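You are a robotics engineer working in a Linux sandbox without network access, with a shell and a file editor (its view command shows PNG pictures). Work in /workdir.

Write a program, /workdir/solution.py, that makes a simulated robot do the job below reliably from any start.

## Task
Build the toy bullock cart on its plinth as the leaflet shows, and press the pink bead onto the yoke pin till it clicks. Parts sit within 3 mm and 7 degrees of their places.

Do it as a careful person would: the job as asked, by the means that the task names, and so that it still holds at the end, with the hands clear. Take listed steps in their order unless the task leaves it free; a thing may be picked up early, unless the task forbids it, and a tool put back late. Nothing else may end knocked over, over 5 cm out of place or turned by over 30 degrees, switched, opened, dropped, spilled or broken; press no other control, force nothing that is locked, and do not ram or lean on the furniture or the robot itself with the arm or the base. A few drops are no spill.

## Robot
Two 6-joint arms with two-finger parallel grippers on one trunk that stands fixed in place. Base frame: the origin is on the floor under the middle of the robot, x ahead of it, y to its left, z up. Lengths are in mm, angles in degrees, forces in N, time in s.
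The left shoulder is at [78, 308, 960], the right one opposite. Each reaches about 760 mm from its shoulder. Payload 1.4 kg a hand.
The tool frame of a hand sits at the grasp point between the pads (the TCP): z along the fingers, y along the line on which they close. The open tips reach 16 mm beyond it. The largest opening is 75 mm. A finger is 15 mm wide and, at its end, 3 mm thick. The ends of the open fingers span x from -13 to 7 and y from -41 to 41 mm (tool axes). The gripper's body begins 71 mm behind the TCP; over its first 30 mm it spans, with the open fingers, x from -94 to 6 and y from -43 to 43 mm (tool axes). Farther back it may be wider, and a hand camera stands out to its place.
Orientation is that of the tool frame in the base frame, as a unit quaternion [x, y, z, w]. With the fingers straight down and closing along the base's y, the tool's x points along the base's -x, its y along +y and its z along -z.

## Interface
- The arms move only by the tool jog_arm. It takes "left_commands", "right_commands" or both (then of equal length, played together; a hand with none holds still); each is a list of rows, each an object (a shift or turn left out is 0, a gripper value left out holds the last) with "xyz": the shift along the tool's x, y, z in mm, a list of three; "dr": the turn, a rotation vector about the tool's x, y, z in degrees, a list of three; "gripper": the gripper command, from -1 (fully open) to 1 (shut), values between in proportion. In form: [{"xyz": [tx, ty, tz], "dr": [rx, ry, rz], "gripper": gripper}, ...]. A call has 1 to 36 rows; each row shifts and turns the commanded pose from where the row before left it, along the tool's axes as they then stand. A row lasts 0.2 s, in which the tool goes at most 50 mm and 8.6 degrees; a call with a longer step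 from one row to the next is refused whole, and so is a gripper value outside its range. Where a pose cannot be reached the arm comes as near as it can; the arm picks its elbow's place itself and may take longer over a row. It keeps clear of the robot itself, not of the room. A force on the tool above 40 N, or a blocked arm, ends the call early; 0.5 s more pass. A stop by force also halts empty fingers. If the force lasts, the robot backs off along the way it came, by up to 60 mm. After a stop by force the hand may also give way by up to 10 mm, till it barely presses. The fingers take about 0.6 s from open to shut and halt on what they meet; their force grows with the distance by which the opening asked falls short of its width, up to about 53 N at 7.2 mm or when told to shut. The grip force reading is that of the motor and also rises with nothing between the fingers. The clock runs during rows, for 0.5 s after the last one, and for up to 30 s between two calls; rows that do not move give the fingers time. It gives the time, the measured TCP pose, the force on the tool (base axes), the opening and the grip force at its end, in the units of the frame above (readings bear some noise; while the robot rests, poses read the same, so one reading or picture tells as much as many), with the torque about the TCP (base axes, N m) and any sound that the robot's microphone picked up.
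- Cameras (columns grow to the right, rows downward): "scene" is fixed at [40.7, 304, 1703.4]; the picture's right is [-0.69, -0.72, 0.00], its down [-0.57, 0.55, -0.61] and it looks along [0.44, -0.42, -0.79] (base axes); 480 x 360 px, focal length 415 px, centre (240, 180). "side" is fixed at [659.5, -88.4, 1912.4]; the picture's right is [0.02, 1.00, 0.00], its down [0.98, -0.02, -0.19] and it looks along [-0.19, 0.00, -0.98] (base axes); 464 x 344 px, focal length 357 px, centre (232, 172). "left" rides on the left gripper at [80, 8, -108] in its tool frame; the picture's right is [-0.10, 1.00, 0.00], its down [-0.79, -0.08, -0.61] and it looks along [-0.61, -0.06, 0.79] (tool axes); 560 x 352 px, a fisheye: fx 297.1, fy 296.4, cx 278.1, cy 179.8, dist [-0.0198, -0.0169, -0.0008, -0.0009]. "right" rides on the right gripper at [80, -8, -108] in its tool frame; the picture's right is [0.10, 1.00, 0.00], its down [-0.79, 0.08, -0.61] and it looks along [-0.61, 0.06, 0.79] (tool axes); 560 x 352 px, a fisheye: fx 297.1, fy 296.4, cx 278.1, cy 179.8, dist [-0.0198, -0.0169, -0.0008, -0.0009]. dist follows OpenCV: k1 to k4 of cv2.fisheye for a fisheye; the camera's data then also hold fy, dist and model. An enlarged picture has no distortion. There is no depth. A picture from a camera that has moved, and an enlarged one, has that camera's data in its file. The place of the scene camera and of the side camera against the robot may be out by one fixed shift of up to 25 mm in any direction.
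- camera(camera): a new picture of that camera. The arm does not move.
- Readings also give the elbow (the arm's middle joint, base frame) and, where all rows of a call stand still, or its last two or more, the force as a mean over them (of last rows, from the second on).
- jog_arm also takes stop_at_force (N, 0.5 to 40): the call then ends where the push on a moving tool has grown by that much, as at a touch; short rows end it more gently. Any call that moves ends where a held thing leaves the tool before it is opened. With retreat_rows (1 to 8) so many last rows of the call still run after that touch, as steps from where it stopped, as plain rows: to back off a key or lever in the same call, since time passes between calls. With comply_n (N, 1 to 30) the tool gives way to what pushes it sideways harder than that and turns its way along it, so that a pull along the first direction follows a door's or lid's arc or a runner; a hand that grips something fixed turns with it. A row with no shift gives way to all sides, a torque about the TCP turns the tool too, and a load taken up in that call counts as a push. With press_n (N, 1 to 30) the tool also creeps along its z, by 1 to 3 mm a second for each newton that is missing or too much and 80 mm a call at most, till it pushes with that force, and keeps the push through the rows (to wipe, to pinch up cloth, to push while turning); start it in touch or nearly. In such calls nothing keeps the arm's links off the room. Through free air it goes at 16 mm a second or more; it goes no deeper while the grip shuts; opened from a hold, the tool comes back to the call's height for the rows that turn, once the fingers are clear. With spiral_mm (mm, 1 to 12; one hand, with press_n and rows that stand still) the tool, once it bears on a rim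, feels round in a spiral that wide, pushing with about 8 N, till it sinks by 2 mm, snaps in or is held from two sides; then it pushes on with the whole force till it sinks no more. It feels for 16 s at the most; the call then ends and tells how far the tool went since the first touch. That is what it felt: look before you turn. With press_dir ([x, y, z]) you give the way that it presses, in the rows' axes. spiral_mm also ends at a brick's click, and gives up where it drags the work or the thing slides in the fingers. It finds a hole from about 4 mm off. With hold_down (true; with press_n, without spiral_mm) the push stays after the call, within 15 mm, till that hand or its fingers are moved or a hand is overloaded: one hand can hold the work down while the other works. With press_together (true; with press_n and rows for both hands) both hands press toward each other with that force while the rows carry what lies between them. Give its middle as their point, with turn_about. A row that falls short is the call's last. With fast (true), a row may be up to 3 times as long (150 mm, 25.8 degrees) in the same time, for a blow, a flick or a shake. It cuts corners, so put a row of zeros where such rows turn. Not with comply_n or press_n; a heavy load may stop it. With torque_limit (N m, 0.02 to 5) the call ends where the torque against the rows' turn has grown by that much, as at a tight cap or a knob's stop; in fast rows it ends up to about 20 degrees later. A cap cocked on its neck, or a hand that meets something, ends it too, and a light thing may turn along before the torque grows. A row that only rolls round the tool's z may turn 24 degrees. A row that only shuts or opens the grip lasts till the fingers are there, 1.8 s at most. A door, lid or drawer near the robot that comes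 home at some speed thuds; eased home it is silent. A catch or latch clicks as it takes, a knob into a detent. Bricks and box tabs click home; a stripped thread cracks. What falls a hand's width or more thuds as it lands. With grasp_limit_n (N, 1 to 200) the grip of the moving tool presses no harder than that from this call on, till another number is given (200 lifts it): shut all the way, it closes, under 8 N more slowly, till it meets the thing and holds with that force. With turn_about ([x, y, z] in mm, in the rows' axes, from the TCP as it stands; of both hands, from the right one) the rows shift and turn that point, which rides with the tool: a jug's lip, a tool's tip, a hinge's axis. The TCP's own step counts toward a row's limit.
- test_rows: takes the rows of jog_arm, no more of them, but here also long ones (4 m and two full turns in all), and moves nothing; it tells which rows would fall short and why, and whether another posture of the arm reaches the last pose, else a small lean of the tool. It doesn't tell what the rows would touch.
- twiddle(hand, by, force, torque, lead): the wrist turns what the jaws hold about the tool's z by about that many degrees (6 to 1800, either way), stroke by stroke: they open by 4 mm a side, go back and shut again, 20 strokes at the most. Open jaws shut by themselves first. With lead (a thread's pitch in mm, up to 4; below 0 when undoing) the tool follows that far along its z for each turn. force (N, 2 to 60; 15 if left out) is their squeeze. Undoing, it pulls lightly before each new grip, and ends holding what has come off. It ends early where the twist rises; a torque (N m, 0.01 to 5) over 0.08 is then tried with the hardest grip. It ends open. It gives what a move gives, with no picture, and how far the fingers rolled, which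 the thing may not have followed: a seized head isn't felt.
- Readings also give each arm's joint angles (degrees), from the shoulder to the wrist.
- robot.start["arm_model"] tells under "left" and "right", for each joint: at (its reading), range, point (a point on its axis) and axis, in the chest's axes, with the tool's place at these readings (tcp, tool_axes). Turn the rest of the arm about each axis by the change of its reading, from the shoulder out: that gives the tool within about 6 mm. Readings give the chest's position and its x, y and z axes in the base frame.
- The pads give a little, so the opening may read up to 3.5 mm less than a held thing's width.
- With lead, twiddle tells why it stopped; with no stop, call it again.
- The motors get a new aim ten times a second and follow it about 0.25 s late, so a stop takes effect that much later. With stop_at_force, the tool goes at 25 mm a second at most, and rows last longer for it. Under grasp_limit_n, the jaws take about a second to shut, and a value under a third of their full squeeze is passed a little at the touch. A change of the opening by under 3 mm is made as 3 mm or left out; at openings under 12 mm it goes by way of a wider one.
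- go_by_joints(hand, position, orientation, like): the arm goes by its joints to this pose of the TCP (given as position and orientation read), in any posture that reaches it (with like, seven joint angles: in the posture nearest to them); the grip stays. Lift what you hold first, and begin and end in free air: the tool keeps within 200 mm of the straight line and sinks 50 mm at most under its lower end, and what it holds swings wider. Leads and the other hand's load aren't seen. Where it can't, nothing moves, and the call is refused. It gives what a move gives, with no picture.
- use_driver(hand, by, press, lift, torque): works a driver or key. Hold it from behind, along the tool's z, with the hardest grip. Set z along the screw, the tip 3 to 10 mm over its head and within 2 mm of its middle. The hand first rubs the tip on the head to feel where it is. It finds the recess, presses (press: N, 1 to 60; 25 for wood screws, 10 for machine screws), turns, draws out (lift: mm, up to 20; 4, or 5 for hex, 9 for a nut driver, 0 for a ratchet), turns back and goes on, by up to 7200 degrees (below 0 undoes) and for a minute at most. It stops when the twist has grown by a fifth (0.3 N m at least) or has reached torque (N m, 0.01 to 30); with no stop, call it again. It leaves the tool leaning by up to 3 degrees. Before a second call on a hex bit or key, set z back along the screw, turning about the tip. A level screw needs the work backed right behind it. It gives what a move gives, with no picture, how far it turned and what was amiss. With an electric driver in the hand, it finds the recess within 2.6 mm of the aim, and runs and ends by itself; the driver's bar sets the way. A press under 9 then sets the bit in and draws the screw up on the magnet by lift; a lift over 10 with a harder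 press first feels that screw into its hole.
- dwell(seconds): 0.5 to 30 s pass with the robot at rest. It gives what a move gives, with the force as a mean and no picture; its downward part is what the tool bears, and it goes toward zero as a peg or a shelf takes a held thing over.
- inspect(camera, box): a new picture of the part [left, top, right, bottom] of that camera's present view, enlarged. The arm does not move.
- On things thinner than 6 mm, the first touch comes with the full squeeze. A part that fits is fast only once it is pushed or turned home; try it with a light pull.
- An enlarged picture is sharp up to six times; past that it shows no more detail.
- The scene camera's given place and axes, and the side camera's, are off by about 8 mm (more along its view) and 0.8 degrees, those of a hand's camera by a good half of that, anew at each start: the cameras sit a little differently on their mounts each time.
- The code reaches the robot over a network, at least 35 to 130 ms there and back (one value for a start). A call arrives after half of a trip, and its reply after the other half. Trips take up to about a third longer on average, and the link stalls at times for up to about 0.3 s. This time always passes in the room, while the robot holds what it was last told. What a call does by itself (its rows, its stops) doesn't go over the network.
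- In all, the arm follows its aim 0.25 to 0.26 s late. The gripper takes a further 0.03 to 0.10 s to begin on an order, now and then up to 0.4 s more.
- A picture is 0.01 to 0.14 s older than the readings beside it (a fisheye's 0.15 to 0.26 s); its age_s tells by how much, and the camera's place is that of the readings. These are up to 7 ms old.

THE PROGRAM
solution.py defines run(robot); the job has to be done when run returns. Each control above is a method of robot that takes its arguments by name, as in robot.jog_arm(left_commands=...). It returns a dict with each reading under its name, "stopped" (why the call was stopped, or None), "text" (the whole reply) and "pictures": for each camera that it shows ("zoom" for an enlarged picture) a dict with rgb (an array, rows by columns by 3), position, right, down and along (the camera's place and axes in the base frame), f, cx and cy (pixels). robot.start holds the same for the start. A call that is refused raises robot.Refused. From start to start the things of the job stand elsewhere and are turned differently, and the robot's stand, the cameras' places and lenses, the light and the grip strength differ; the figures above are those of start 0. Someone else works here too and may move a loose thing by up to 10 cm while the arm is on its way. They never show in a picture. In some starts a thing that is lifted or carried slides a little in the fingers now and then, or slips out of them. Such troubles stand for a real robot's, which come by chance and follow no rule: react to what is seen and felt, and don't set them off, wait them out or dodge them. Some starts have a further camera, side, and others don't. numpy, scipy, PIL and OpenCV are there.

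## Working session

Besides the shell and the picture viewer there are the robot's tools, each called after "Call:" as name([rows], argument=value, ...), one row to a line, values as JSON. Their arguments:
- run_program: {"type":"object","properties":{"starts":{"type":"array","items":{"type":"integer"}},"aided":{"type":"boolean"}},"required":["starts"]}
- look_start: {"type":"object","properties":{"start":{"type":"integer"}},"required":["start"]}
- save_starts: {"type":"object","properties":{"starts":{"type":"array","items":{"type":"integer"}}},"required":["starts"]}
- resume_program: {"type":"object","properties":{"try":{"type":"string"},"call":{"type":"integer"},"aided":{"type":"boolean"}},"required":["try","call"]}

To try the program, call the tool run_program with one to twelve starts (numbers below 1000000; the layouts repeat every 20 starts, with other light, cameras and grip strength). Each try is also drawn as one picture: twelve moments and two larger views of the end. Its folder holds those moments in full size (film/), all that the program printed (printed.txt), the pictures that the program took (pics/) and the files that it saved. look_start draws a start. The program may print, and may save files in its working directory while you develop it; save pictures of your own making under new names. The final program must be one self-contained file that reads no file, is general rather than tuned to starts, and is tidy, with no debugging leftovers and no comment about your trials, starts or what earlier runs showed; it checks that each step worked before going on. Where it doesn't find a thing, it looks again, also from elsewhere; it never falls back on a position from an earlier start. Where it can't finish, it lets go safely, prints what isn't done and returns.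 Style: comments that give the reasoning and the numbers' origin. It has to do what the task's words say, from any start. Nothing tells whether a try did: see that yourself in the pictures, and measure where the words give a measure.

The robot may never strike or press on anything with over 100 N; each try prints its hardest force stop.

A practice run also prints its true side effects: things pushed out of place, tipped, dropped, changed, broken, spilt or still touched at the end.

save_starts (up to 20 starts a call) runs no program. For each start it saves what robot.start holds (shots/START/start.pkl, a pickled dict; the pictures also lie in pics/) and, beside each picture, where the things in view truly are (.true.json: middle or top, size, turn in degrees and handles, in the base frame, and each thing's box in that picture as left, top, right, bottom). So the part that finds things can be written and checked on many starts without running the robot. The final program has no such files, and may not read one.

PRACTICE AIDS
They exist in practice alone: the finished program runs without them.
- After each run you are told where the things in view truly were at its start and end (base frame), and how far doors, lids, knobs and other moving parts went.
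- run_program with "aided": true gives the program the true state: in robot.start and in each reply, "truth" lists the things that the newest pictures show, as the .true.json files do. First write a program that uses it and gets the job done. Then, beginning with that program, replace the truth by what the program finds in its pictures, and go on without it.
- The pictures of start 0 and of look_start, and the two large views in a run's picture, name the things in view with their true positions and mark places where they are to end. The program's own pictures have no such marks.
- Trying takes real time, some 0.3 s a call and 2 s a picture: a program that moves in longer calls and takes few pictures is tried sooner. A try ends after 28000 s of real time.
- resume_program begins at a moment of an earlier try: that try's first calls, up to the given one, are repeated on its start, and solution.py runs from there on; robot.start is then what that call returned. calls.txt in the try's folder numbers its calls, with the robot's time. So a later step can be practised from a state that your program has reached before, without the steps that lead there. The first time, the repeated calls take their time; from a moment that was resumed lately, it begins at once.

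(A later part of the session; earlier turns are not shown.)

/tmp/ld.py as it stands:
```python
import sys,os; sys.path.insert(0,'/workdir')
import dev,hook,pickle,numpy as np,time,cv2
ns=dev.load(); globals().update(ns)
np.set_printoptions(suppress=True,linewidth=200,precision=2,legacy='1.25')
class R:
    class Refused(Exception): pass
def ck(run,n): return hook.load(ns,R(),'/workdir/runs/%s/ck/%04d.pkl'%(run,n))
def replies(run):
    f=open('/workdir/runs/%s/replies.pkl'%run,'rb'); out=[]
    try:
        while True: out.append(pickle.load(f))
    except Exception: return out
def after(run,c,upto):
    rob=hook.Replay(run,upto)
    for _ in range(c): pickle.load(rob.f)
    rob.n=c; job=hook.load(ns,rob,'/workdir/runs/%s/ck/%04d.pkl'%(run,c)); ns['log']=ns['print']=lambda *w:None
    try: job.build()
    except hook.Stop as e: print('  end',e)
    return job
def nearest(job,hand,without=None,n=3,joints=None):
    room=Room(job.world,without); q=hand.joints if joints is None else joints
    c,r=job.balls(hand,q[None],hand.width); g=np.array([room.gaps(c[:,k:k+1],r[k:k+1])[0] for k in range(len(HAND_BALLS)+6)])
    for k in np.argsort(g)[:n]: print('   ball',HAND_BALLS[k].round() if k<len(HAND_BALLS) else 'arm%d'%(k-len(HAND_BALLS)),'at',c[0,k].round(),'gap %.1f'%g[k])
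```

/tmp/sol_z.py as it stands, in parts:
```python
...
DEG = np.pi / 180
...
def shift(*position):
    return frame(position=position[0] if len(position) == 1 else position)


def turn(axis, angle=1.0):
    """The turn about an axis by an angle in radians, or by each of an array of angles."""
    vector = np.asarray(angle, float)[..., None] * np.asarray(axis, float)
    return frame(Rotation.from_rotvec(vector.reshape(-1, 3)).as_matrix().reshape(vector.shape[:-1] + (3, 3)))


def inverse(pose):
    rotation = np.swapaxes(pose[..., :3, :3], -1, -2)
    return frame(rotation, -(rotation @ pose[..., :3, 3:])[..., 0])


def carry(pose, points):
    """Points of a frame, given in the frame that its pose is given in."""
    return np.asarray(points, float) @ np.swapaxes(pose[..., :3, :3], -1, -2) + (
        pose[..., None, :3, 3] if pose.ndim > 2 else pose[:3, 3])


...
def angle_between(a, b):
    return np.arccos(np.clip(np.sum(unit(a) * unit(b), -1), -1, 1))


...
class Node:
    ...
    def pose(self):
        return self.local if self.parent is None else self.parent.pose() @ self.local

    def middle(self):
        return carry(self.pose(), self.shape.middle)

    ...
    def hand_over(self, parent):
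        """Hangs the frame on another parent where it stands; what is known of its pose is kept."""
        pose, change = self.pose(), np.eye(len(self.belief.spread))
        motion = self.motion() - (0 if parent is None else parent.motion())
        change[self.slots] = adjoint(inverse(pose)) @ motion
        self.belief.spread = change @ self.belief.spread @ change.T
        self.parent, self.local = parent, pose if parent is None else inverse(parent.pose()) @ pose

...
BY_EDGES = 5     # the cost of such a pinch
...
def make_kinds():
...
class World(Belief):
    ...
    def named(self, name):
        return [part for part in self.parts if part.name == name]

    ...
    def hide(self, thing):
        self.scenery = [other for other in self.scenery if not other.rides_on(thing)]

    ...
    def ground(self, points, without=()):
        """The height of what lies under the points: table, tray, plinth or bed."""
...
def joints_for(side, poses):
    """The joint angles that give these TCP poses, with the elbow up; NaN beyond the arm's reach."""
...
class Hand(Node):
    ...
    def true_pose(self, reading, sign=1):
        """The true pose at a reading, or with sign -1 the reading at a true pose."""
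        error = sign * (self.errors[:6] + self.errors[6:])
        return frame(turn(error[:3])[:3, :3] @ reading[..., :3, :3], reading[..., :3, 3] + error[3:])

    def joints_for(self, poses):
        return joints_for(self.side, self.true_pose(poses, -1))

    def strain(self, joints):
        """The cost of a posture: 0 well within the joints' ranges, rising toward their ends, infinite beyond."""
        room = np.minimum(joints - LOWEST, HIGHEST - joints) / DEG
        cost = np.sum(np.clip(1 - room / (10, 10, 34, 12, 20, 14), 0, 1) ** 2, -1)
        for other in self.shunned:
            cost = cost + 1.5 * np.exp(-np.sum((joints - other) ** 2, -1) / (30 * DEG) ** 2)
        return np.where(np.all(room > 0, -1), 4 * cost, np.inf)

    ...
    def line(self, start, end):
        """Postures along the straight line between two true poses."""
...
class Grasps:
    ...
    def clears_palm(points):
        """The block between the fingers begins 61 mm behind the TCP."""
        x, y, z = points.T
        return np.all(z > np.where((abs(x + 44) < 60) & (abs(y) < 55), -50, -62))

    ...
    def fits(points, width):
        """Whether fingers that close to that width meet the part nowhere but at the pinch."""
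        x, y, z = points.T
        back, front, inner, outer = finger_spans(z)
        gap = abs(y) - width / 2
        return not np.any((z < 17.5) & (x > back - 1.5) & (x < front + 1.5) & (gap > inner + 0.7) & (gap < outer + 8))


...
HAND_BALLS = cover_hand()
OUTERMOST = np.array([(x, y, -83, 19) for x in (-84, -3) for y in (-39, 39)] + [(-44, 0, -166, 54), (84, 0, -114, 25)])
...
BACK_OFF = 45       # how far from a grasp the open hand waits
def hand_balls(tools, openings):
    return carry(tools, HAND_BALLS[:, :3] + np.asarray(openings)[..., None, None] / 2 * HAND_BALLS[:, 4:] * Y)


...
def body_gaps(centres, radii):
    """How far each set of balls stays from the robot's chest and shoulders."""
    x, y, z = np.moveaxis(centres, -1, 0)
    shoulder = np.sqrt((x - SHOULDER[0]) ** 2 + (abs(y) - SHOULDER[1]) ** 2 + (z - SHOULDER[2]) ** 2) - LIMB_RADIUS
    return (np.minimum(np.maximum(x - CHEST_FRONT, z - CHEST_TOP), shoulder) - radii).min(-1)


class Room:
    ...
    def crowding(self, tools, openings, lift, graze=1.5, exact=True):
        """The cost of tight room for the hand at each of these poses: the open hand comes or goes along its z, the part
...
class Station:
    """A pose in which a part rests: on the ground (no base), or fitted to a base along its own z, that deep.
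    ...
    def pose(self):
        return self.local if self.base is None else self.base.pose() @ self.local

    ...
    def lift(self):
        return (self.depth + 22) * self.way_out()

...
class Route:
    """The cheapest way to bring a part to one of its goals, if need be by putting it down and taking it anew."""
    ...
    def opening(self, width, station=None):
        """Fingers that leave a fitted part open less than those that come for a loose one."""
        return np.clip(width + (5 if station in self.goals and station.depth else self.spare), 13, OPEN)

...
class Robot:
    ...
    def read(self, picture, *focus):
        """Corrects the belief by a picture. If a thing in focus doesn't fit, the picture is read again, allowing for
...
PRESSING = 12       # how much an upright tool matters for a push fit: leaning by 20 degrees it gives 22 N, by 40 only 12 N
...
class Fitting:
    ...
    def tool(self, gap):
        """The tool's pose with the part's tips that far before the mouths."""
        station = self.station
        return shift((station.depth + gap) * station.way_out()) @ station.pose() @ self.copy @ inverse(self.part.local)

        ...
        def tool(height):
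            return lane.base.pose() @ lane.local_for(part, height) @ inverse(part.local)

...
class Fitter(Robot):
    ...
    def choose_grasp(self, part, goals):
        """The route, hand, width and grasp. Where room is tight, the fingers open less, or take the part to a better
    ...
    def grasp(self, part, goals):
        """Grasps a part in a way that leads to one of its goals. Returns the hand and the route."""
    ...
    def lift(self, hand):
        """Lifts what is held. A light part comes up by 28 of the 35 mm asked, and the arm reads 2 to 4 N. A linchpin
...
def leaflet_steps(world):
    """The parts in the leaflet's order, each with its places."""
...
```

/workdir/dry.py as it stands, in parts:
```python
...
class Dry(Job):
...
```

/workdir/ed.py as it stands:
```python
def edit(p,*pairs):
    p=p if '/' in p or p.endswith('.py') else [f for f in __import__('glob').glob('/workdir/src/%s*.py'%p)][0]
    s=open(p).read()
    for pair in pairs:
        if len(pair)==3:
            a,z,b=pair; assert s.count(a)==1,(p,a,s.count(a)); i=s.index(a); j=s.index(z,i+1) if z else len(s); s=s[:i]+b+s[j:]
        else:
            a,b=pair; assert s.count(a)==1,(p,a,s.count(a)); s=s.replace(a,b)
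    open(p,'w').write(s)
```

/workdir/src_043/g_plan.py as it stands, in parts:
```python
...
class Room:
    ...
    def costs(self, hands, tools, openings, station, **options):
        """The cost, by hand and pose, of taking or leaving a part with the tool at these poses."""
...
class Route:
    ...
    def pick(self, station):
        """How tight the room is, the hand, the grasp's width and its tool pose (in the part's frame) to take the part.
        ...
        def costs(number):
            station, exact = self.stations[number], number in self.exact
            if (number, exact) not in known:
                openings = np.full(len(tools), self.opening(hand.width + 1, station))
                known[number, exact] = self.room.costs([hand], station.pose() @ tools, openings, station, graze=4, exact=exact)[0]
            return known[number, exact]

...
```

```bash
cd /workdir; cat > picks.py <<'E'
"""how easy the loose parts of each layout are to take"""
import sys,time; sys.path.insert(0,'/workdir')
from dry import *
def table(job,p,spare,mk):
    r=Route(job.world,job.hands,p,[],spare,mk); st=Station(None,p.pose(),0 if p.parent is None else 12)
    t=np.where(p.kind.alike,r.table(st,True),np.inf)
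    if t.min()==np.inf: return np.inf,np.inf,0
    h,g,c=np.unravel_index(t.argmin(),t.shape); tool=p.pose()@r.grasps.tools[g,c]
    return t.min(),r.room.crowding(tool[None],r.opening(r.grasps.widths[g][None]),st.lift())[0],angle_between(tool[:3,2],-Z)/DEG
if __name__=='__main__':
  for start in map(int,sys.argv[1:]):
    job=Dry(start); W=job.world; line=[]
    for name in ('bullock','linchpin','driver','churn','bead'):
        if name=='linchpin':
            for t in W.racked[:3]: W.hide(t)
        if name=='bead':
            for t in W.racked: W.hide(t)
        for p in W.named(name):
            a=table(job,p,14,False)
            if a[0]>6 or a[1]>2:
                home=p.local; res=[]
                for d in ((0,0),(2,0),(-3,0),(0,2),(0,-2)):
                    p.local=shift(*d,0)@home
                    res.append('/'.join('%.0f(%.0f)'%table(job,p,*o)[:2] for o in ((14,False),(8,False),(9,True))[:2+(len(p.kind.makeshifts)>0)]))
                p.local=home
                line.append('  %s at %s ax %s: %s'%(name,p.middle().round(),p.pose()[:3,2].round(1),'  '.join(res)))
            W.hide(p)
    print(start,*line,sep='\n',flush=True)
E
(python picks.py 0 1 2 3 4 5 6 7 8 9 > /tmp/p1.txt 2>&1 &) ; time python picks.py 10 11 12 13 14 15 16 17 18 19 > /tmp/p2.txt 2>&1; sleep 3; cat /tmp/p1.txt /tmp/p2.txt
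```

```text
0
  bead at [496.  61. 748.] ax [ 0.9 -0.4  0. ]: 6(4)/3(2)/5(2)  6(5)/3(2)/6(2)  6(4)/3(2)/5(1)  6(5)/5(3)/5(2)  4(3)/2(1)/5(1)
1
2
3
  driver at [ 416. -530.  752.] ax [ 1.  -0.2  0.1]: 3(2)/2(1)/4(1)  3(2)/2(1)/4(1)  3(2)/2(1)/4(1)  5(4)/2(2)/5(1)  2(1)/1(1)/3(1)
4
  driver at [ 724. -292.  752.] ax [ 1.  -0.2  0. ]: 9(4)/8(3)/inf(inf)  9(3)/8(2)/inf(inf)  11(6)/10(5)/inf(inf)  9(4)/8(3)/inf(inf)  9(4)/8(3)/inf(inf)
5
6
  bullock at [ 757. -543.  753.] ax [ 0.9 -0.4  0.1]: inf(inf)/inf(inf)/13(1)  inf(inf)/inf(inf)/13(1)  inf(inf)/inf(inf)/12(2)  inf(inf)/inf(inf)/12(1)  inf(inf)/inf(inf)/13(1)
7
8
  linchpin at [335. 407. 746.] ax [0.6 0.8 0. ]: 4(3)/3(2)/5(2)  6(4)/4(3)/6(3)  3(2)/3(2)/5(1)  4(3)/3(2)/5(2)  4(3)/3(2)/5(2)
  bead at [635. 200. 747.] ax [0.8 0.5 0.3]: inf(inf)/inf(inf)/8(4)  inf(inf)/11(6)/8(3)  inf(inf)/inf(inf)/8(3)  inf(inf)/inf(inf)/8(4)  inf(inf)/7(5)/8(4)
9
  churn at [ 253. -249.  753.] ax [-0.9  0.3 -0.1]: 5(3)/7(5)/inf(inf)  5(3)/5(4)/inf(inf)  6(2)/7(3)/inf(inf)  4(1)/5(2)/inf(inf)  5(3)/5(3)/inf(inf)
  bead at [ 396. -417.  748.] ax [0.9 0.5 0. ]: 5(4)/3(2)/4(1)  5(4)/4(2)/4(1)  6(5)/4(2)/4(1)  6(5)/5(3)/4(1)  4(2)/3(2)/4(1)
10
11
  linchpin at [525.  80. 746.] ax [ 0.9 -0.4  0. ]: 4(3)/4(3)/7(3)  4(3)/4(3)/7(3)  4(3)/4(3)/7(3)  5(3)/4(3)/7(3)  4(3)/4(3)/7(3)
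12
  bullock at [ 648. -210.  754.] ax [1. 0. 0.]: inf(inf)/inf(inf)/6(0)  inf(inf)/inf(inf)/6(0)  6(1)/6(1)/7(1)  inf(inf)/inf(inf)/6(0)  inf(inf)/inf(inf)/6(0)
  churn at [ 238. -263.  753.] ax [-1.   0.  -0.3]: inf(inf)/12(6)/inf(inf)  12(4)/11(7)/inf(inf)  inf(inf)/inf(inf)/inf(inf)  20(7)/12(7)/inf(inf)  14(5)/12(6)/inf(inf)
13
14
15
  driver at [ 662. -408.  752.] ax [ 0.  -1.   0.1]: 4(3)/3(1)/6(1)  4(3)/3(1)/6(1)  4(3)/3(1)/6(1)  4(3)/3(1)/6(1)  4(3)/3(1)/6(1)
16
17
  linchpin at [299. 282. 755.] ax [0. 0. 1.]: 3(2)/3(2)/5(1)  4(2)/3(2)/5(1)  2(1)/2(1)/5(1)  3(2)/3(2)/5(1)  3(2)/3(2)/5(1)
  bead at [574. 164. 748.] ax [0.7 0.7 0.1]: 10(5)/6(4)/7(3)  9(4)/6(4)/7(3)  9(4)/5(3)/7(3)  inf(inf)/10(5)/7(3)  6(4)/4(2)/7(2)
18
  bead at [657. 208. 748.] ax [-0.9  0.4 -0. ]: 5(3)/4(2)/9(4)  5(3)/4(2)/10(4)  5(3)/4(2)/9(4)  8(6)/4(2)/12(6)  4(2)/4(2)/8(2)
19
  bullock at [ 768. -394.  754.] ax [0.9 0.3 0. ]: inf(inf)/inf(inf)/9(1)  inf(inf)/inf(inf)/9(1)  inf(inf)/inf(inf)/9(1)  inf(inf)/inf(inf)/9(1)  inf(inf)/inf(inf)/9(1)
  bead at [452. 118. 748.] ax [ 0.7 -0.6  0.4]: inf(inf)/inf(inf)/5(1)  inf(inf)/inf(inf)/5(1)  inf(inf)/inf(inf)/5(1)  inf(inf)/inf(inf)/5(2)  inf(inf)/6(4)/4(1)
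real	0m29.579s
user	0m28.688s
sys	0m0.156s
```

```bash
cd /workdir; cat > /tmp/a.py <<'E'
exec(open('/tmp/ld.py').read())
run='043_start69'
for upto in (466,477,490):
    job=after(run,462,upto)
    h=job.hands[1]
    for t in job.world.parts:
        if 'stake' in t.name:
            top=carry(inverse(h.pose())@t.pose(),t.shape.points[t.shape.points[:,2].argmax()])
            if top[0]>-130: print(upto,t.name,top.round(1),t.shape.points[:,2].max())
E
python /tmp/a.py; grep -n "body_gaps\|CHEST_\|OUTERMOST" src/*.py; python - <<'E'
import sys; sys.path.insert(0,'/workdir')
from dry import *
for s in range(20):
    j=Dry(s); W=j.world
    print(s,'edge %.0f'%(W.table.pose()@np.r_[W.table.shape.points.min(0)[0],-200,0,1])[0],*['%s %s'%(n[:4],p.middle().round().astype(int).tolist()) for n in ('bead','churn','driver','linchpin') for p in W.named(n)])
E
```

```text
  end 
466 yellow stake [-18.5  97.8 -72.5] 52.0
466 red stake [-42.9  54.5 -67.7] 52.0
466 red stake [-66.5  11.  -63.2] 52.0
466 red stake [-60.3 119.3 -90.1] 52.0
466 red stake [-83.9  76.  -85.2] 52.0
466 yellow stake [-108.    32.1  -81.3] 52.0
  end 
477 yellow stake [-19.6  97.3 -72. ] 52.0
477 red stake [-43.3  53.6 -67.7] 52.0
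477 red stake [-66.2   9.7 -63.7] 52.0
477 red stake [-61.3 118.1 -90.5] 52.0
477 red stake [-84.2  74.4 -86.2] 52.0
477 yellow stake [-107.7   30.   -82.7] 52.0
  end 
490 yellow stake [-33.6 103.2 -80.3] 52.0
490 red stake [-56.2  58.9 -76.2] 52.0
490 red stake [-78.   14.4 -72.3] 52.0
490 red stake [ -73.5  121.1 -104.9] 52.0
490 red stake [ -95.3   76.9 -100.6] 52.0
490 yellow stake [-117.5   31.9  -97.2] 52.0
src/g_plan.py:56:OUTERMOST = np.array([(x, y, -83, 19) for x in (-84, -3) for y in (-39, 39)] + [(-44, 0, -166, 54), (84, 0, -114, 25)])
src/g_plan.py:57:CHEST_FRONT, CHEST_TOP = 180, 1005      # 10 mm beyond where the robot holds a hand back by itself (found with test_rows)
src/g_plan.py:77:def body_gaps(centres, radii):
src/g_plan.py:81:    return (np.minimum(np.maximum(x - CHEST_FRONT, z - CHEST_TOP), shoulder) - radii).min(-1)
src/g_plan.py:105:        gaps, classes = np.minimum((heights - radii).min(1, initial=far), body_gaps(centres, radii)), np.digitize(radii, (8, 25))
src/g_plan.py:150:    ends = hand.strain(hand.joints_for(ends)) + 8 * np.maximum(1 - body_gaps(carry(ends, OUTERMOST[:, :3]), OUTERMOST[:, 3]) / 18, 0) ** 2
src/i_job.py:104:        rooms += np.minimum(body_gaps(centres, radii) - 10, 0)
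0 edge 340 bead [496, 61, 748] chur [360, -364, 753] driv [447, -577, 752] linc [542, 373, 755] linc [416, 55, 755]
1 edge 339 bead [413, 116, 748] chur [347, -359, 753] driv [367, -299, 752] linc [442, 191, 761] linc [537, 113, 755]
2 edge 288 bead [361, 285, 763] chur [451, -497, 753] driv [393, -113, 752] linc [386, 473, 755] linc [490, 464, 755]
3 edge 337 bead [430, 286, 765] chur [690, -545, 768] driv [416, -530, 752] linc [503, 370, 755] linc [469, 56, 755]
4 edge 337 bead [417, 259, 763] chur [453, -385, 784] driv [724, -292, 752] linc [421, 424, 746] linc [377, 110, 746]
5 edge 392 bead [505, 224, 764] chur [606, -494, 768] driv [517, -467, 765] linc [529, 416, 755] linc [445, 373, 755]
6 edge 338 bead [470, 103, 764] chur [360, -357, 753] driv [395, -603, 752] linc [396, 226, 755] linc [529, 372, 746]
7 edge 289 bead [362, 219, 763] chur [417, -341, 775] driv [368, -473, 752] linc [385, 380, 760] linc [505, 472, 755]
8 edge 292 bead [635, 200, 747] chur [388, -330, 775] driv [425, -436, 757] linc [358, 173, 755] linc [335, 407, 746]
9 edge 241 bead [396, -417, 748] chur [253, -249, 753] driv [380, -367, 792] linc [481, 214, 755] linc [462, 517, 755]
10 edge 288 bead [400, 382, 764] chur [421, -288, 775] driv [517, -378, 765] linc [409, 205, 755] linc [373, 522, 755]
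11 edge 289 bead [414, 64, 748] chur [401, -441, 784] driv [366, -549, 752] linc [525, 80, 746] linc [428, 372, 760]
12 edge 238 bead [316, 368, 763] chur [238, -263, 753] driv [331, -467, 752] linc [348, 467, 755] linc [304, 470, 755]
13 edge 341 bead [359, 195, 748] chur [426, -443, 767] driv [485, -471, 752] linc [484, 464, 755] linc [423, 474, 755]
14 edge 338 bead [462, 222, 764] chur [459, -337, 775] driv [393, -447, 751] linc [382, 327, 746] linc [405, 470, 755]
15 edge 336 bead [412, 228, 748] chur [446, -278, 784] driv [662, -408, 752] linc [492, 206, 755] linc [481, 547, 746]
16 edge 236 bead [325, 491, 748] chur [252, -368, 753] driv [336, -472, 752] linc [339, 393, 760] linc [325, 159, 755]
17 edge 238 bead [574, 164, 748] chur [365, -484, 753] driv [331, -120, 752] linc [299, 282, 755] linc [309, 163, 755]
18 edge 340 bead [657, 208, 748] chur [351, -306, 753] driv [407, -385, 766] linc [501, 539, 746] linc [402, 362, 760]
19 edge 338 bead [452, 118, 748] chur [346, -250, 753] driv [458, -445, 751] linc [397, 335, 755] linc [404, 422, 755]
```

```bash
cd /workdir; cat > /tmp/e.py <<'E'
from ed import edit
edit('g',
("""                width = 2 * spans[spans < max(15, spans.min() + 3)].max()
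                near = points[abs(y) > width / 2 - 0.5]
                by_ends = kind.round and not np.any([point[:2], closing[:2]])      # then the copies go all round
                for angle, depth in itertools.product(range(0, 360, 360 if by_ends else 12), (3, 8, 11.5, 13.5)):
                    tool = across @ turn(Y, angle * DEG) @ shift(0, 0, -depth)
                    if self.clears_palm(carry(inverse(tool), points[::5])) and self.fits(carry(inverse(tool), near), width):
                        found.append((tool, width, cost + 0.8 * (depth / 11.5) ** 6, depth, cost >= BY_EDGES))
""",
"""                by_ends = kind.round and abs(closing[2]) > 0.94
                width = 2 * spans[by_ends | (spans < max(15, spans.min() + 3))].max()
                near = points[abs(y) > width / 2 - 0.5]
                angles = range(0, 360, 360 if abs(closing[2]) == 1 and by_ends else 12)      # else the copies go all round
                # A finger widens toward its back. To keep that off a wall, the part can be taken with the pad's back edge.
                for angle, (depth, back) in itertools.product(angles, self.SPOTS[:None if by_ends else 4]):
                    tool = across @ turn(Y, angle * DEG) @ shift(back, 0, -depth)
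                    if self.clears_palm(carry(inverse(tool), points[::5])) and self.fits(carry(inverse(tool), near), width):
                        found.append((tool, width, cost + 0.8 * (depth / 11.5) ** 6 + back / 4, depth, cost >= BY_EDGES))
"""),
("""costs.\"\"\"

    def __init__(self, kind, pinches):""","""costs.\"\"\"

    SPOTS = (3, 0), (8, 0), (11.5, 0), (13.5, 0), (11.5, 4), (11, 7.5)       # on the pad, from the TCP: toward the tip, toward the back

    def __init__(self, kind, pinches):"""),
("""    balls += [(-44, 0, z, 38, 0)""","""    balls += [(x, y, -74, 18, 0) for x in (-71, -53, -35, -17) for y in (-27, -9, 9, 27)]      # the block between the fingers
    balls += [(-44, 0, z, 38, 0)"""),
("""OUTERMOST = np.array([(x, y, -83, 19) for x in (-84, -3) for y in (-39, 39)] + [(-44, 0, -166, 54), (84, 0, -114, 25)])
CHEST_FRONT, CHEST_TOP = 180, 1005      # 10 mm beyond""","""OUTERMOST = np.array([(x, y, -83, 19) for x in (-84, -3) for y in (-39, 39)] + [(-44, 0, -166, 54), (80, 0, -114, 21), (0, 0, 0, 25)])
CHEST_FRONT, CHEST_TOP = 170, 1005      # 7 mm beyond"""),
("""    def gaps(self, centres, radii, far=FAR):
        heights = centres[..., 2] - self.world.ground(centres, (self.without, self.world.bed))
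        gaps, classes = np.minimum((heights - radii).min(1, initial=far), body_gaps(centres, radii)), np.digitize(radii, (8, 25))
""","""    def gaps(self, centres, radii, far=FAR, chest=True):
        heights = centres[..., 2] - self.world.ground(centres, (self.without, self.world.bed))
        gaps, classes = (heights - radii).min(1, initial=far), np.digitize(radii, (8, 25))
        if chest:       # with a margin for the hand's error
            gaps = np.minimum(gaps, body_gaps(centres, radii) - 10)
"""),
("""            gaps = self.gaps(moved, radii[these], 8) if exact else (moved[..., 2] - self.world.ground(moved) - radii[these]).min(1, initial=8)
""","""            gaps = self.gaps(moved, radii[these], 8, False) if exact else (
                moved[..., 2] - self.world.ground(moved) - radii[these]).min(1, initial=8)
"""),
("""    ends = np.array([tools @ shift(-BACK_OFF * Z), shift(lifts[these]) @ tools])
    ends = hand.strain(hand.joints_for(ends)) + 8 * np.maximum(1 - body_gaps(carry(ends, OUTERMOST[:, :3]), OUTERMOST[:, 3]) / 18, 0) ** 2
""","""    ends = np.array([tools @ shift(-BACK_OFF * Z), shift(lifts[these]) @ tools])
    gaps = body_gaps(carry(hand.true_pose(ends, -1), OUTERMOST[:, :3]), OUTERMOST[:, 3])       # the robot goes by its readings
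    ends = hand.strain(hand.joints_for(ends)) + np.where(gaps > 0, 8 * np.maximum(1 - gaps / 32, 0) ** 2, np.inf)
"""),
)
edit('i',("rooms += np.minimum(body_gaps(centres, radii) - 10, 0)","rooms += np.minimum(body_gaps(centres, radii) - 20, 0)"))
edit('e',("""        by_ends = [(shape.middle * Z, way, BY_EDGES) for way in (Z, -Z) if shape.reach < 20]
""","""        by_ends = [(shape.middle * Z, (0, np.sin(angle * DEG), side * np.cos(angle * DEG)), BY_EDGES + angle / 20)
                   for side in (1, -1) for angle, longest in ((0, 60), (18, 30)) if np.ptp(shape.points[:, 2]) < longest]
"""))
E
python /tmp/e.py; cat > /tmp/a.py <<'E'
exec(open('/tmp/ld.py').read())
run='043_start69'
K=make_kinds()
def show(job,name):
    w=job.world; p=w.named(name)[0]; p.kind=K[name]
    print(name,p.middle().round(1),p.pose()[:3,2].round(2))
    for spare,mk in ((14,False),(8,False),(9,True)):
        t0=time.time()
        r=Route(w,job.hands,p,[],spare,mk); st=Station(None,p.pose(),0)
        t=r.table(st,True)
        for k in np.argsort(t.ravel())[:2]:
            h,g,c=np.unravel_index(k,t.shape)
            if t[h,g,c]==np.inf: break
            tool=p.pose()@r.grasps.tools[g,c]; hand=job.hands[h]
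            print('  ',spare,mk,len(r.grasps.tools),'cost %.1f'%t[h,g,c],'tight %.1f'%r.room.crowding(tool[None],r.opening(r.grasps.widths[g][None]),st.lift())[0],'w %.1f'%r.grasps.widths[g],'z',tool[:3,2].round(2),'y',tool[:3,1].round(2),'part at',carry(inverse(tool),p.middle()).round(1),'cam',carry(hand.true_pose(tool,-1),np.array([80,0,-114.])).round(),(hand.joints_for(tool)/DEG).round(),'%.1fs'%(time.time()-t0))
for c in (462,496,538,552): show(ck(run,c),'churn')
for c in (901,911,923,935): show(ck(run,c),'bead')
E
python /tmp/a.py
```

```text
churn [ 249.5 -247.2  750.5] [-0.94  0.32 -0.14]
   14 False 200 cost 6.6 tight 1.6 w 27.0 z [-0.15 -0.22 -0.96] y [ 0.35  0.9  -0.26] part at [ 4.3  0.  14.4] cam [ 201. -197.  888.] [ 13.  24. 132.  34.  -6.  37.] 0.1s
   14 False 200 cost 7.8 tight 3.3 w 27.0 z [-0.15 -0.22 -0.96] y [ 0.35  0.9  -0.26] part at [ 4.3  0.  12.4] cam [ 201. -198.  886.] [ 13.  24. 132.  34.  -6.  36.] 0.1s
   8 False 200 cost 6.2 tight 1.1 w 27.0 z [-0.15 -0.22 -0.96] y [ 0.35  0.9  -0.26] part at [ 4.3  0.  14.4] cam [ 201. -197.  888.] [ 13.  24. 132.  34.  -6.  37.] 0.1s
   8 False 200 cost 7.0 tight 2.4 w 27.0 z [-0.15 -0.22 -0.96] y [ 0.35  0.9  -0.26] part at [ 4.3  0.  12.4] cam [ 201. -198.  886.] [ 13.  24. 132.  34.  -6.  36.] 0.1s
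   9 True 90 cost 11.7 tight 5.1 w 55.9 z [-0.05 -0.51 -0.86] y [-0.94  0.32 -0.14] part at [ 0.   0.  13.5] cam [ 228. -254.  905.] [ 38.  33. 128.  38. -19. -26.] 0.1s
   9 True 90 cost 13.0 tight 2.4 w 55.9 z [ 0.05 -0.29 -0.96] y [-0.94  0.32 -0.14] part at [ 0.  -0.  13.5] cam [ 216. -290.  896.] [ 34.  20. 141.  24. -12. -34.] 0.1s
churn [ 249.9 -245.1  750.8] [-0.93  0.33 -0.13]
   14 False 200 cost 6.4 tight 1.5 w 27.0 z [-0.17 -0.21 -0.96] y [ 0.36  0.9  -0.26] part at [ 4.3  0.  14.4] cam [ 202. -196.  883.] [ 13.  25. 132.  34.  -8.  38.] 0.1s
   14 False 200 cost 7.5 tight 3.2 w 27.0 z [-0.17 -0.21 -0.96] y [ 0.36  0.9  -0.26] part at [ 4.3  0.  12.4] cam [ 201. -196.  881.] [ 13.  25. 132.  34.  -8.  38.] 0.1s
   8 False 200 cost 5.9 tight 1.1 w 27.0 z [-0.17 -0.21 -0.96] y [ 0.36  0.9  -0.26] part at [ 4.3  0.  14.4] cam [ 202. -196.  883.] [ 13.  25. 132.  34.  -8.  38.] 0.1s
   8 False 200 cost 6.6 tight 2.3 w 27.0 z [-0.17 -0.21 -0.96] y [ 0.36  0.9  -0.26] part at [ 4.3  0.  12.4] cam [ 201. -196.  881.] [ 13.  25. 132.  34.  -8.  38.] 0.1s
   9 True 90 cost 13.3 tight 1.8 w 55.9 z [ 0.03 -0.28 -0.96] y [-0.93  0.33 -0.13] part at [ 0.   0.  13.5] cam [ 214. -288.  894.] [ 34.  22. 140.  25. -13. -32.] 0.1s
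   9 True 90 cost 14.3 tight 3.6 w 55.9 z [ 0.03 -0.28 -0.96] y [-0.93  0.33 -0.13] part at [ 0.  -0.  11.5] cam [ 214. -289.  892.] [ 34.  22. 140.  24. -13. -32.] 0.1s
churn [ 243.9 -247.2  752.1] [-0.96  0.2  -0.18]
churn [ 243.3 -248.8  752.6] [-0.97  0.18 -0.17]
bead [289.7 295.8 747.7] [-0.35  0.92  0.14]
   9 True 1092 cost 13.4 tight 5.7 w 21.7 z [ 0.11 -0.13 -0.99] y [-0.27  0.95 -0.16] part at [-7.5 -0.  11. ] cam [207. 285. 866.] [  5.  22. 138.  17. -10. -10.] 0.3s
   9 True 1092 cost 16.7 tight 6.0 w 21.7 z [ 0.14 -0.1  -0.99] y [-0.2   0.97 -0.13] part at [-7.5 -0.  11. ] cam [202. 286. 862.] [  4.  20. 140.  14.  -8.  -7.] 0.3s
bead [287.8 299.3 748.3] [-0.31  0.92  0.25]
   9 True 1092 cost 13.0 tight 6.2 w 21.7 z [ 0.09 -0.01 -1.  ] y [-0.17  0.99 -0.03] part at [-4.   0.  11.5] cam [208. 288. 870.] [  1.  21. 137.  19.  -2.  -6.] 0.2s
   9 True 1092 cost 13.8 tight 5.5 w 21.7 z [ 0.09 -0.01 -1.  ] y [-0.17  0.99 -0.03] part at [-7.5 -0.  11. ] cam [204. 287. 869.] [  1.  21. 138.  18.  -2.  -6.] 0.2s
bead [286.9 298.9 748.5] [-0.3   0.93  0.21]
   9 True 1092 cost 9.9 tight 5.6 w 21.7 z [-0.06 -0.07 -1.  ] y [-0.15  0.99 -0.06] part at [-7.5  0.  11. ] cam [224. 298. 883.] [  3.  28. 128.  31.  -5.  -3.] 0.2s
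   9 True 1092 cost 10.0 tight 5.2 w 21.7 z [ 0.    0.06 -1.  ] y [-0.04  1.    0.06] part at [-7.5  0.  11. ] cam [214. 292. 877.] [ -2.  24. 132.  25.   2.  -2.] 0.2s
bead [285.5 298.8 748.4] [-0.32  0.9   0.3 ]
   9 True 1092 cost 16.9 tight 4.6 w 21.7 z [ 0.12  0.05 -0.99] y [-0.17  0.99  0.03] part at [-7.5  0.  11. ] cam [199. 281. 866.] [ -1.  19. 140.  16.   2.  -8.] 0.2s
```

```bash
cd /workdir; cat > /tmp/a.py <<'E'
exec(open('/tmp/ld.py').read())
run='043_start69'
K=make_kinds()
def why(job,name,spare,mk):
    w=job.world; p=w.named(name)[0]; p.kind=K[name]; hand=job.hands[name=='churn']
    r=Route(w,job.hands,p,[],spare,mk); st=Station(None,p.pose(),0)
    tools=(p.pose()@r.grasps.tools).reshape(-1,4,4); op=r.opening(np.repeat(r.grasps.widths,24))
    ok=np.isfinite(hand.strain(hand.joints_for(tools)))&(tools[:,2,2]<-0.5); tools,op=tools[ok],op[ok]
    chest=body_gaps(carry(hand.true_pose(tools,-1),OUTERMOST[:,:3]),OUTERMOST[:,3])
    c=hand_balls(tools,op); g=r.room.gaps(c,HAND_BALLS[:,3],8,False)
    print(name,spare,mk,'err',(hand.errors[3:6]+hand.errors[9:]).round(1),((hand.errors[:3]+hand.errors[6:9])/DEG).round(1))
    for k in np.argsort(-np.minimum(chest/4,g))[:5]:
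        each=np.array([r.room.gaps(c[k:k+1,i:i+1],HAND_BALLS[i:i+1,3],8,False)[0] for i in range(len(HAND_BALLS))]); i=each.argmin()
        oc=carry(hand.true_pose(tools[k],-1),OUTERMOST[:,:3]); j=(oc[:,0]-OUTERMOST[:,3]).argmin()
        print('  chest %.1f'%chest[k],OUTERMOST[j],oc[j].round(),'gap %.1f'%g[k],HAND_BALLS[i].round(),c[k,i].round(),'z',tools[k,:3,2].round(2),'y',tools[k,:3,1].round(2),carry(inverse(tools[k]),p.middle()).round(1))
job=ck(run,538)
why(job,'churn',8,False); why(job,'churn',9,True)
job=ck(run,901); why(job,'bead',9,True)
E
python /tmp/a.py
```

```text
churn 8 False err [-0.2  3.9  1.9] [-1.4  2.   1.9]
  chest -0.6 [  80    0 -114   21] [ 190. -281.  887.] gap 2.2 [-71.  27. -74.  18.   0.] [ 338. -253.  826.] z [-0.19  0.27 -0.94] y [0.15 0.96 0.25] [ 4.1 -0.  15.3]
  chest -1.0 [  80    0 -114   21] [ 190. -280.  885.] gap 0.7 [-71.  27. -74.  18.   0.] [ 338. -252.  824.] z [-0.19  0.27 -0.94] y [0.15 0.96 0.25] [ 4.1 -0.  13.3]
  chest -5.9 [  80    0 -114   21] [ 185. -316.  871.] gap 0.0 [-6. -0. 14.  3. -1.] [ 252. -263.  743.] z [-0.16  0.49 -0.85] y [0.09 0.87 0.49] [ 4.1  0.  15.3]
  chest -1.7 [  80    0 -114   21] [ 189. -279.  881.] gap -1.6 [-71.  27. -74.  18.   0.] [ 337. -251.  821.] z [-0.19  0.27 -0.94] y [0.15 0.96 0.25] [ 4.1 -0.   9.8]
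  chest -6.2 [  80    0 -114   21] [ 185. -315.  870.] gap -1.7 [-6. -0. 14.  3. -1.] [ 252. -262.  741.] z [-0.16  0.49 -0.85] y [0.09 0.87 0.49] [ 4.1  0.  13.3]
churn 9 True err [-0.2  3.9  1.9] [-1.4  2.   1.9]
  chest 11.4 [ -3  39 -83  19] [ 200. -198.  825.] gap 2.0 [-6.  0. 14.  3.  1.] [ 212. -244.  745.] z [ 0.05 -0.53 -0.85] y [-0.96  0.2  -0.18] [-7.5  0.  11. ]
  chest 5.9 [ -3  39 -83  19] [ 195. -212.  833.] gap 1.7 [-6.  0. 14.  3.  1.] [ 214. -235.  744.] z [ 0.11 -0.29 -0.95] y [-0.96  0.2  -0.18] [ 0.  -0.  13.5]
  chest 4.4 [ -3  39 -83  19] [ 193. -220.  833.] gap 1.3 [-6.  0. 14.  3.  1.] [ 212. -243.  744.] z [ 0.11 -0.29 -0.95] y [-0.96  0.2  -0.18] [-7.5  0.  11. ]
  chest 5.2 [ -3  39 -83  19] [ 194. -217.  833.] gap 0.9 [-6.  0. 14.  3.  1.] [ 213. -240.  743.] z [ 0.11 -0.29 -0.95] y [-0.96  0.2  -0.18] [-4.   0.  11.5]
  chest 12.3 [ -3  39 -83  19] [ 201. -195.  824.] gap 0.7 [-6.  0. 14.  3.  1.] [ 213. -241.  743.] z [ 0.05 -0.53 -0.85] y [-0.96  0.2  -0.18] [-4.   0.  11.5]
bead 9 True err [-11.1   8.3   1.7] [ 1.4 -1.9  1.8]
  chest 2.0 [  80    0 -114   21] [193. 284. 854.] gap -1.0 [-15.  -2.   4.   3.  -1.] [297. 279. 756.] z [ 0.2   0.01 -0.98] y [-0.09  1.   -0.01] [-7.5 -0.  11. ]
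  chest 6.2 [  80    0 -114   21] [197. 286. 858.] gap -1.1 [ 5.  0. 14.  3.  1.] [276. 309. 741.] z [ 0.17 -0.05 -0.98] y [-0.14  0.99 -0.08] [-7.5 -0.  11. ]
  chest 9.6 [  80    0 -114   21] [201. 287. 859.] gap -1.2 [-12.  -1.   7.   3.  -1.] [299. 281. 754.] z [ 0.17 -0.05 -0.98] y [-0.14  0.99 -0.08] [-4.  -0.  11.5]
  chest 16.1 [  80    0 -114   21] [207. 285. 866.] gap -1.2 [ 5.  0. 14.  3.  1.] [274. 307. 741.] z [ 0.11 -0.13 -0.99] y [-0.27  0.95 -0.16] [-7.5 -0.  11. ]
  chest 10.8 [  80    0 -114   21] [202. 286. 862.] gap -1.3 [ 5.  0. 14.  3.  1.] [275. 308. 741.] z [ 0.14 -0.1  -0.99] y [-0.2   0.97 -0.13] [-7.5 -0.  11. ]
```

```bash
cd /workdir; cat > /tmp/e.py <<'E'
from ed import edit
edit('g',
("(11.5, 4), (11, 7.5)  ","(12, 3.5), (12, 7)  "),
("""    @staticmethod
    def clears_palm""","""    def only(self, these):
        few = copy.copy(self)
        vars(few).update({name: values[these] for name, values in vars(self).items()})
        return few

    @staticmethod
    def clears_palm"""),
("""CHEST_FRONT, CHEST_TOP = 170, 1005      # 7 mm beyond where the robot holds a hand back by itself (found with test_rows)
SHOULDER, LIMB_RADIUS = (75, 305, 975), 55
""","""LIMB_RADIUS = 55
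"""),
('''    """How far each set of balls stays from the robot's chest and shoulders."""''','''class Room:''',
'''    """How far each set of balls stays from the robot's stand, chest and shoulders, taken 7 mm beyond where
    the robot holds a hand back by itself (found with test_rows)."""
    x, y, z = np.moveaxis(centres, -1, 0)
    stand = np.hypot(np.maximum(x - 170, 0), np.maximum(z - 868, 0)) + np.minimum(np.maximum(x - 170, z - 868), 0)
    chest = np.maximum(np.minimum(x - 140, np.hypot(x - 60, abs(y) - 300) - 108), z - 1005)
    shoulder = np.sqrt((x - 75) ** 2 + (abs(y) - 305) ** 2 + (z - 975) ** 2) - LIMB_RADIUS
    return (np.minimum(np.minimum(stand, chest), shoulder) - radii).min(-1)


'''),
("""    ends = np.array([tools @ shift(-BACK_OFF * Z), shift(lifts[these]) @ tools])
    gaps = body_gaps(carry(hand.true_pose(ends, -1), OUTERMOST[:, :3]), OUTERMOST[:, 3])       # the robot goes by its readings
    ends = hand.strain(hand.joints_for(ends)) + np.where(gaps > 0, 8 * np.maximum(1 - gaps / 32, 0) ** 2, np.inf)
    lean = angle_between(tools[:, :3, 2], -Z) / DEG
    costs[these] = np.maximum(costs[these], ends.max(0)) + upright * (lean / 45) ** 2 + (np.maximum(lean - 55, 0) / 6) ** 2
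""","""    stops = np.array([tools, tools @ shift(-BACK_OFF * Z), shift(lifts[these]) @ tools])
    gaps = body_gaps(carry(hand.true_pose(stops, -1), OUTERMOST[:, :3]), OUTERMOST[:, 3]).min(0)       # the robot goes by its readings
    lean = angle_between(tools[:, :3, 2], -Z) / DEG
    costs[these] = (np.maximum(costs[these], hand.strain(hand.joints_for(stops[1:])).max(0))
                    + np.where(gaps > 0, 8 * np.maximum(1 - gaps / 32, 0) ** 2, np.inf)
                    + upright * (lean / 45) ** 2 + (np.maximum(lean - 55, 0) / 6) ** 2)
"""),
("""        self.world, self.hands, self.part, self.goals, self.spare = world, hands, part, goals, spare
""","""        self.world, self.hands, self.part, self.goals, self.spare, self.makeshift = world, hands, part, goals, spare, makeshift
"""),
("""        self.grasps, self.stations = part.kind.grasps[makeshift], list(goals)
        self.tables, self.exact = [self.table(goal, True).min(-1) for goal in goals], set(range(len(goals)))
""","""        self.grasps, self.stations, self.exact = part.kind.grasps[makeshift], list(goals), set(range(len(goals)))

    @functools.cached_property
    def tables(self):
        return [self.table(goal, True).min(-1) for goal in self.goals]
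"""),
("""    def table(self, station, exact):""","""    def table(self, station, exact, graze=1.5):"""),
("""        return self.room.costs(self.hands, tools, openings, station, exact=exact).reshape(2, *shape) + self.grasps.costs[:, None] / 2
""","""        costs = self.room.costs(self.hands, tools, openings, station, exact=exact, graze=graze)
        return costs.reshape(2, *shape) + self.grasps.costs[:, None] / 2
"""),
("""    def pick(self, station):""","""    def pick(self, station, graze):"""),
("""        table = np.where(self.part.kind.alike, self.table(station, True), np.inf)
""","""        table = np.where(self.part.kind.alike, self.table(station, True, graze), np.inf)
        usable = np.isfinite(table).any((0, 2))
        if not usable.any():
            return None
        if self.makeshift:      # the part is only put down again, so the other grasps don't matter
            table, self.grasps = table[:, usable], self.grasps.only(usable)
"""),
("self.opening(width[None], station), station.lift())[0]","self.opening(width[None], station), station.lift(), graze)[0]"),
)
edit('i',
("""        \"\"\"The route, hand, width and grasp. Where room is tight, the fingers open less, or take the part to a better
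        place first.\"\"\"""","""        if not options:
            part.checked = False""",
"""        \"\"\"The route, hand, width and grasp. Where room is tight or they have missed the part, the fingers open less,
        or take it to a better place first. If nothing else will do, they may graze more.\"\"\"
        loose, options = part.parent is None, []
        rest = Station(None, part.pose(), 0 if loose else 12, upright=PRESSING if part.must_click and not loose else 1)
        ways = ((14, False, 0), (8, False, 1.5), (9, True, 3.5))[:2 + (len(part.kind.makeshifts) > 0)]
        for graze, (spare, makeshift, drawback) in itertools.product((1.5, 3.5), ways):
            drawback += 2 * part.misses[spare] + 10 * (graze - 1.5)
            if all(cost > 2 + drawback for cost, _ in options):
                route = Route(self.world, self.hands, part, None if makeshift else goals, spare, makeshift)
                choice = route.pick(rest, graze)
                options += [(choice[0] + drawback, (route, *choice[1:]))] if choice else []
"""),
("""        part.grips.append((hand, grasp))
""","""        part.grips.append((hand, grasp))
        part.misses[route.spare] += 1
"""),
("""        part.hand_over(hand)
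        part.local, part.checked, hand.held""","""        part.hand_over(hand)
        part.misses.clear()
        part.local, part.checked, hand.held"""),
)
edit('e',("""        self.stuck = False ""","""        self.misses = collections.Counter()     # how often each manner of grasp has failed since it was last held
        self.stuck = False """))
E
python /tmp/e.py; head -30 src/a_geometry.py; cat head.txt | head -40; grep -n "copy" src/g_plan.py | head -30
```

```text
import collections
import itertools

import cv2
import numpy as np
from scipy.spatial import ConvexHull, cKDTree
from scipy.spatial.distance import cdist
from scipy.spatial.transform import Rotation

X, Y, Z = np.eye(3)
DEG = np.pi / 180


class Trouble(Exception):
    """A step didn't go as planned; the message tells what was seen or felt."""


# ---------------------------------------------------------------- poses (4 x 4 matrices, mm)

def unit(v):
    v = np.asarray(v, float)
    return v / np.maximum(np.linalg.norm(v, axis=-1, keepdims=True), 1e-12)


def frame(rotation=np.eye(3), position=(0, 0, 0)):
    """A pose, or a stack of poses, from rotation matrices and positions."""
    rotation, position = np.asarray(rotation, float), np.asarray(position, float)
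    pose = np.zeros(np.broadcast_shapes(rotation.shape[:-2], position.shape[:-1]) + (4, 4))
    pose[..., :3, :3], pose[..., :3, 3], pose[..., 3, 3] = rotation, position, 1
    return pose
"""Builds the toy bullock cart on its plinth, in the leaflet's order, and presses the bead on till it clicks.

The arms are soft and their readings are off by millimetres, while the pegs have half a millimetre of play. So nothing
is done blind: one Kalman filter holds the poses of all things, hands and cameras, and is corrected by matching the
edges of shape models to enlarged pictures. One hand fits a part while the camera of the other watches from the side.
Every step is checked by sight; after a failure the cart is looked over and the step is planned anew.
"""
30:        few = copy.copy(self)
202:    def copy_for(self, part):
203:        """The symmetric copy of this pose that the part is nearest to."""
209:        return inverse(self.pose()) @ part.pose() @ inverse(self.copy_for(part))
237:        return self.local @ shift(height * Z) @ turn(Z, np.arctan2(misfit[1, 0], misfit[0, 0])) @ self.copy_for(part)
273:        """Costs by hand, grasp and symmetric copy."""
353:        hand, grasp, copy = np.unravel_index(np.argmin(table + self.tables[number][..., None]), table.shape)
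356:        width, tool = self.grasps.widths[grasp], self.grasps.tools[grasp, copy]
361:        """The next station for the part as it really sits in the hand, and the symmetric copy to go for."""
```

```bash
cd /workdir; cat > /tmp/e.py <<'E'
from ed import edit
edit('a',("import collections\nimport itertools\n","import collections\nimport functools\nimport itertools\nimport types\n"))
edit('g',
("""        few = copy.copy(self)
        vars(few).update({name: values[these] for name, values in vars(self).items()})
        return few
""","""        return types.SimpleNamespace(**{name: values[these] for name, values in vars(self).items()})
"""),
("""goals, spare, makeshift=False):
        self.world, self.hands, self.part, self.goals, self.spare, self.makeshift = world, hands, part, goals, spare, makeshift
""","""goals, spare, makeshift=False, graze=1.5):
        self.world, self.hands, self.part, self.goals = world, hands, part, goals
        self.spare, self.makeshift, self.graze = spare, makeshift, graze
"""),
("def table(self, station, exact, graze=1.5):","def table(self, station, exact):"),
("exact=exact, graze=graze)","exact=exact, graze=self.graze)"),
("def pick(self, station, graze):","def pick(self, station):"),
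("self.table(station, True, graze)","self.table(station, True)"),
("station.lift(), graze)[0]","station.lift(), self.graze)[0]"),
)
edit('i',("goals, spare, makeshift)\n                choice = route.pick(rest, graze)","goals, spare, makeshift, graze)\n                choice = route.pick(rest)"))
E
python /tmp/e.py; cat > /tmp/a.py <<'E'
exec(open('/tmp/ld.py').read())
import collections
run='043_start69'
K=make_kinds(); ns['log']=lambda *w:print('     ',*w)
def show(job,name):
    w=job.world; p=w.named(name)[0]; p.kind=K[name]; p.misses=collections.Counter(); p.grips=[]
    print(name,p.middle().round(1),p.pose()[:3,2].round(2)); t0=time.time()
    try: r,hand,width,g=job.choose_grasp(p,dict(leaflet_steps(w))[name])
    except Trouble as e: return print(e,time.time()-t0)
    tool=p.pose()@g
    print('  ',r.spare,r.graze,'cost %.1f'%r.cost,'w %.1f'%width,'z',tool[:3,2].round(2),'y',tool[:3,1].round(2),'part at',carry(inverse(tool),p.middle()).round(1),'cam',carry(hand.true_pose(tool,-1),np.array([80,0,-114.])).round(),(hand.joints_for(tool)/DEG).round(),'%.1fs'%(time.time()-t0))
for c in (462,538,552): show(ck(run,c),'churn')
for c in (901,911,935): show(ck(run,c),'bead')
E
python /tmp/a.py
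```

```text
churn [ 249.5 -247.2  750.5] [-0.94  0.32 -0.14]
         tightness [1.6]
   14 1.5 cost 17.2 w 27.0 z [-0.15 -0.22 -0.96] y [ 0.35  0.9  -0.26] part at [ 4.3  0.  14.4] cam [ 201. -197.  888.] [ 13.  24. 132.  34.  -6.  37.] 5.2s
churn [ 243.9 -247.2  752.1] [-0.96  0.2  -0.18]
         tightness [1.7]
   14 1.5 cost 22.4 w 27.0 z [-0.19  0.27 -0.94] y [0.15 0.96 0.25] part at [ 4.1 -0.  15.3] cam [ 190. -281.  887.] [ -3.  26. 135.  29.  17.   5.] 5.3s
churn [ 243.3 -248.8  752.6] [-0.97  0.18 -0.17]
         tightness [1.6]
   14 1.5 cost 23.1 w 27.0 z [-0.2   0.28 -0.94] y [0.14 0.96 0.25] part at [ 4.1 -0.  15.3] cam [ 189. -287.  885.] [ -4.  27. 135.  29.  18.   3.] 5.4s
bead [289.7 295.8 747.7] [-0.35  0.92  0.14]
         tightness [7.6]
   9 1.5 cost 24.2 w 21.7 z [ 0.14 -0.1  -0.99] y [-0.2   0.97 -0.13] part at [-7. -0. 12.] cam [202. 287. 863.] [  4.  20. 140.  15.  -8.  -7.] 0.7s
bead [287.8 299.3 748.3] [-0.31  0.92  0.25]
         tightness [9.7]
   9 1.5 cost 18.3 w 21.7 z [-0.05  0.08 -1.  ] y [-0.05  0.99  0.08] part at [-7. -0. 12.] cam [221. 285. 881.] [ -3.  27. 129.  29.   4.  -4.] 0.7s
bead [285.5 298.8 748.4] [-0.32  0.9   0.3 ]
         tightness [9.1]
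   9 1.5 cost 18.7 w 21.7 z [-0.05  0.08 -1.  ] y [-0.11  0.99  0.08] part at [-7.  0. 12.] cam [220. 282. 882.] [ -3.  27. 129.  29.   3.  -6.] 0.7s
```

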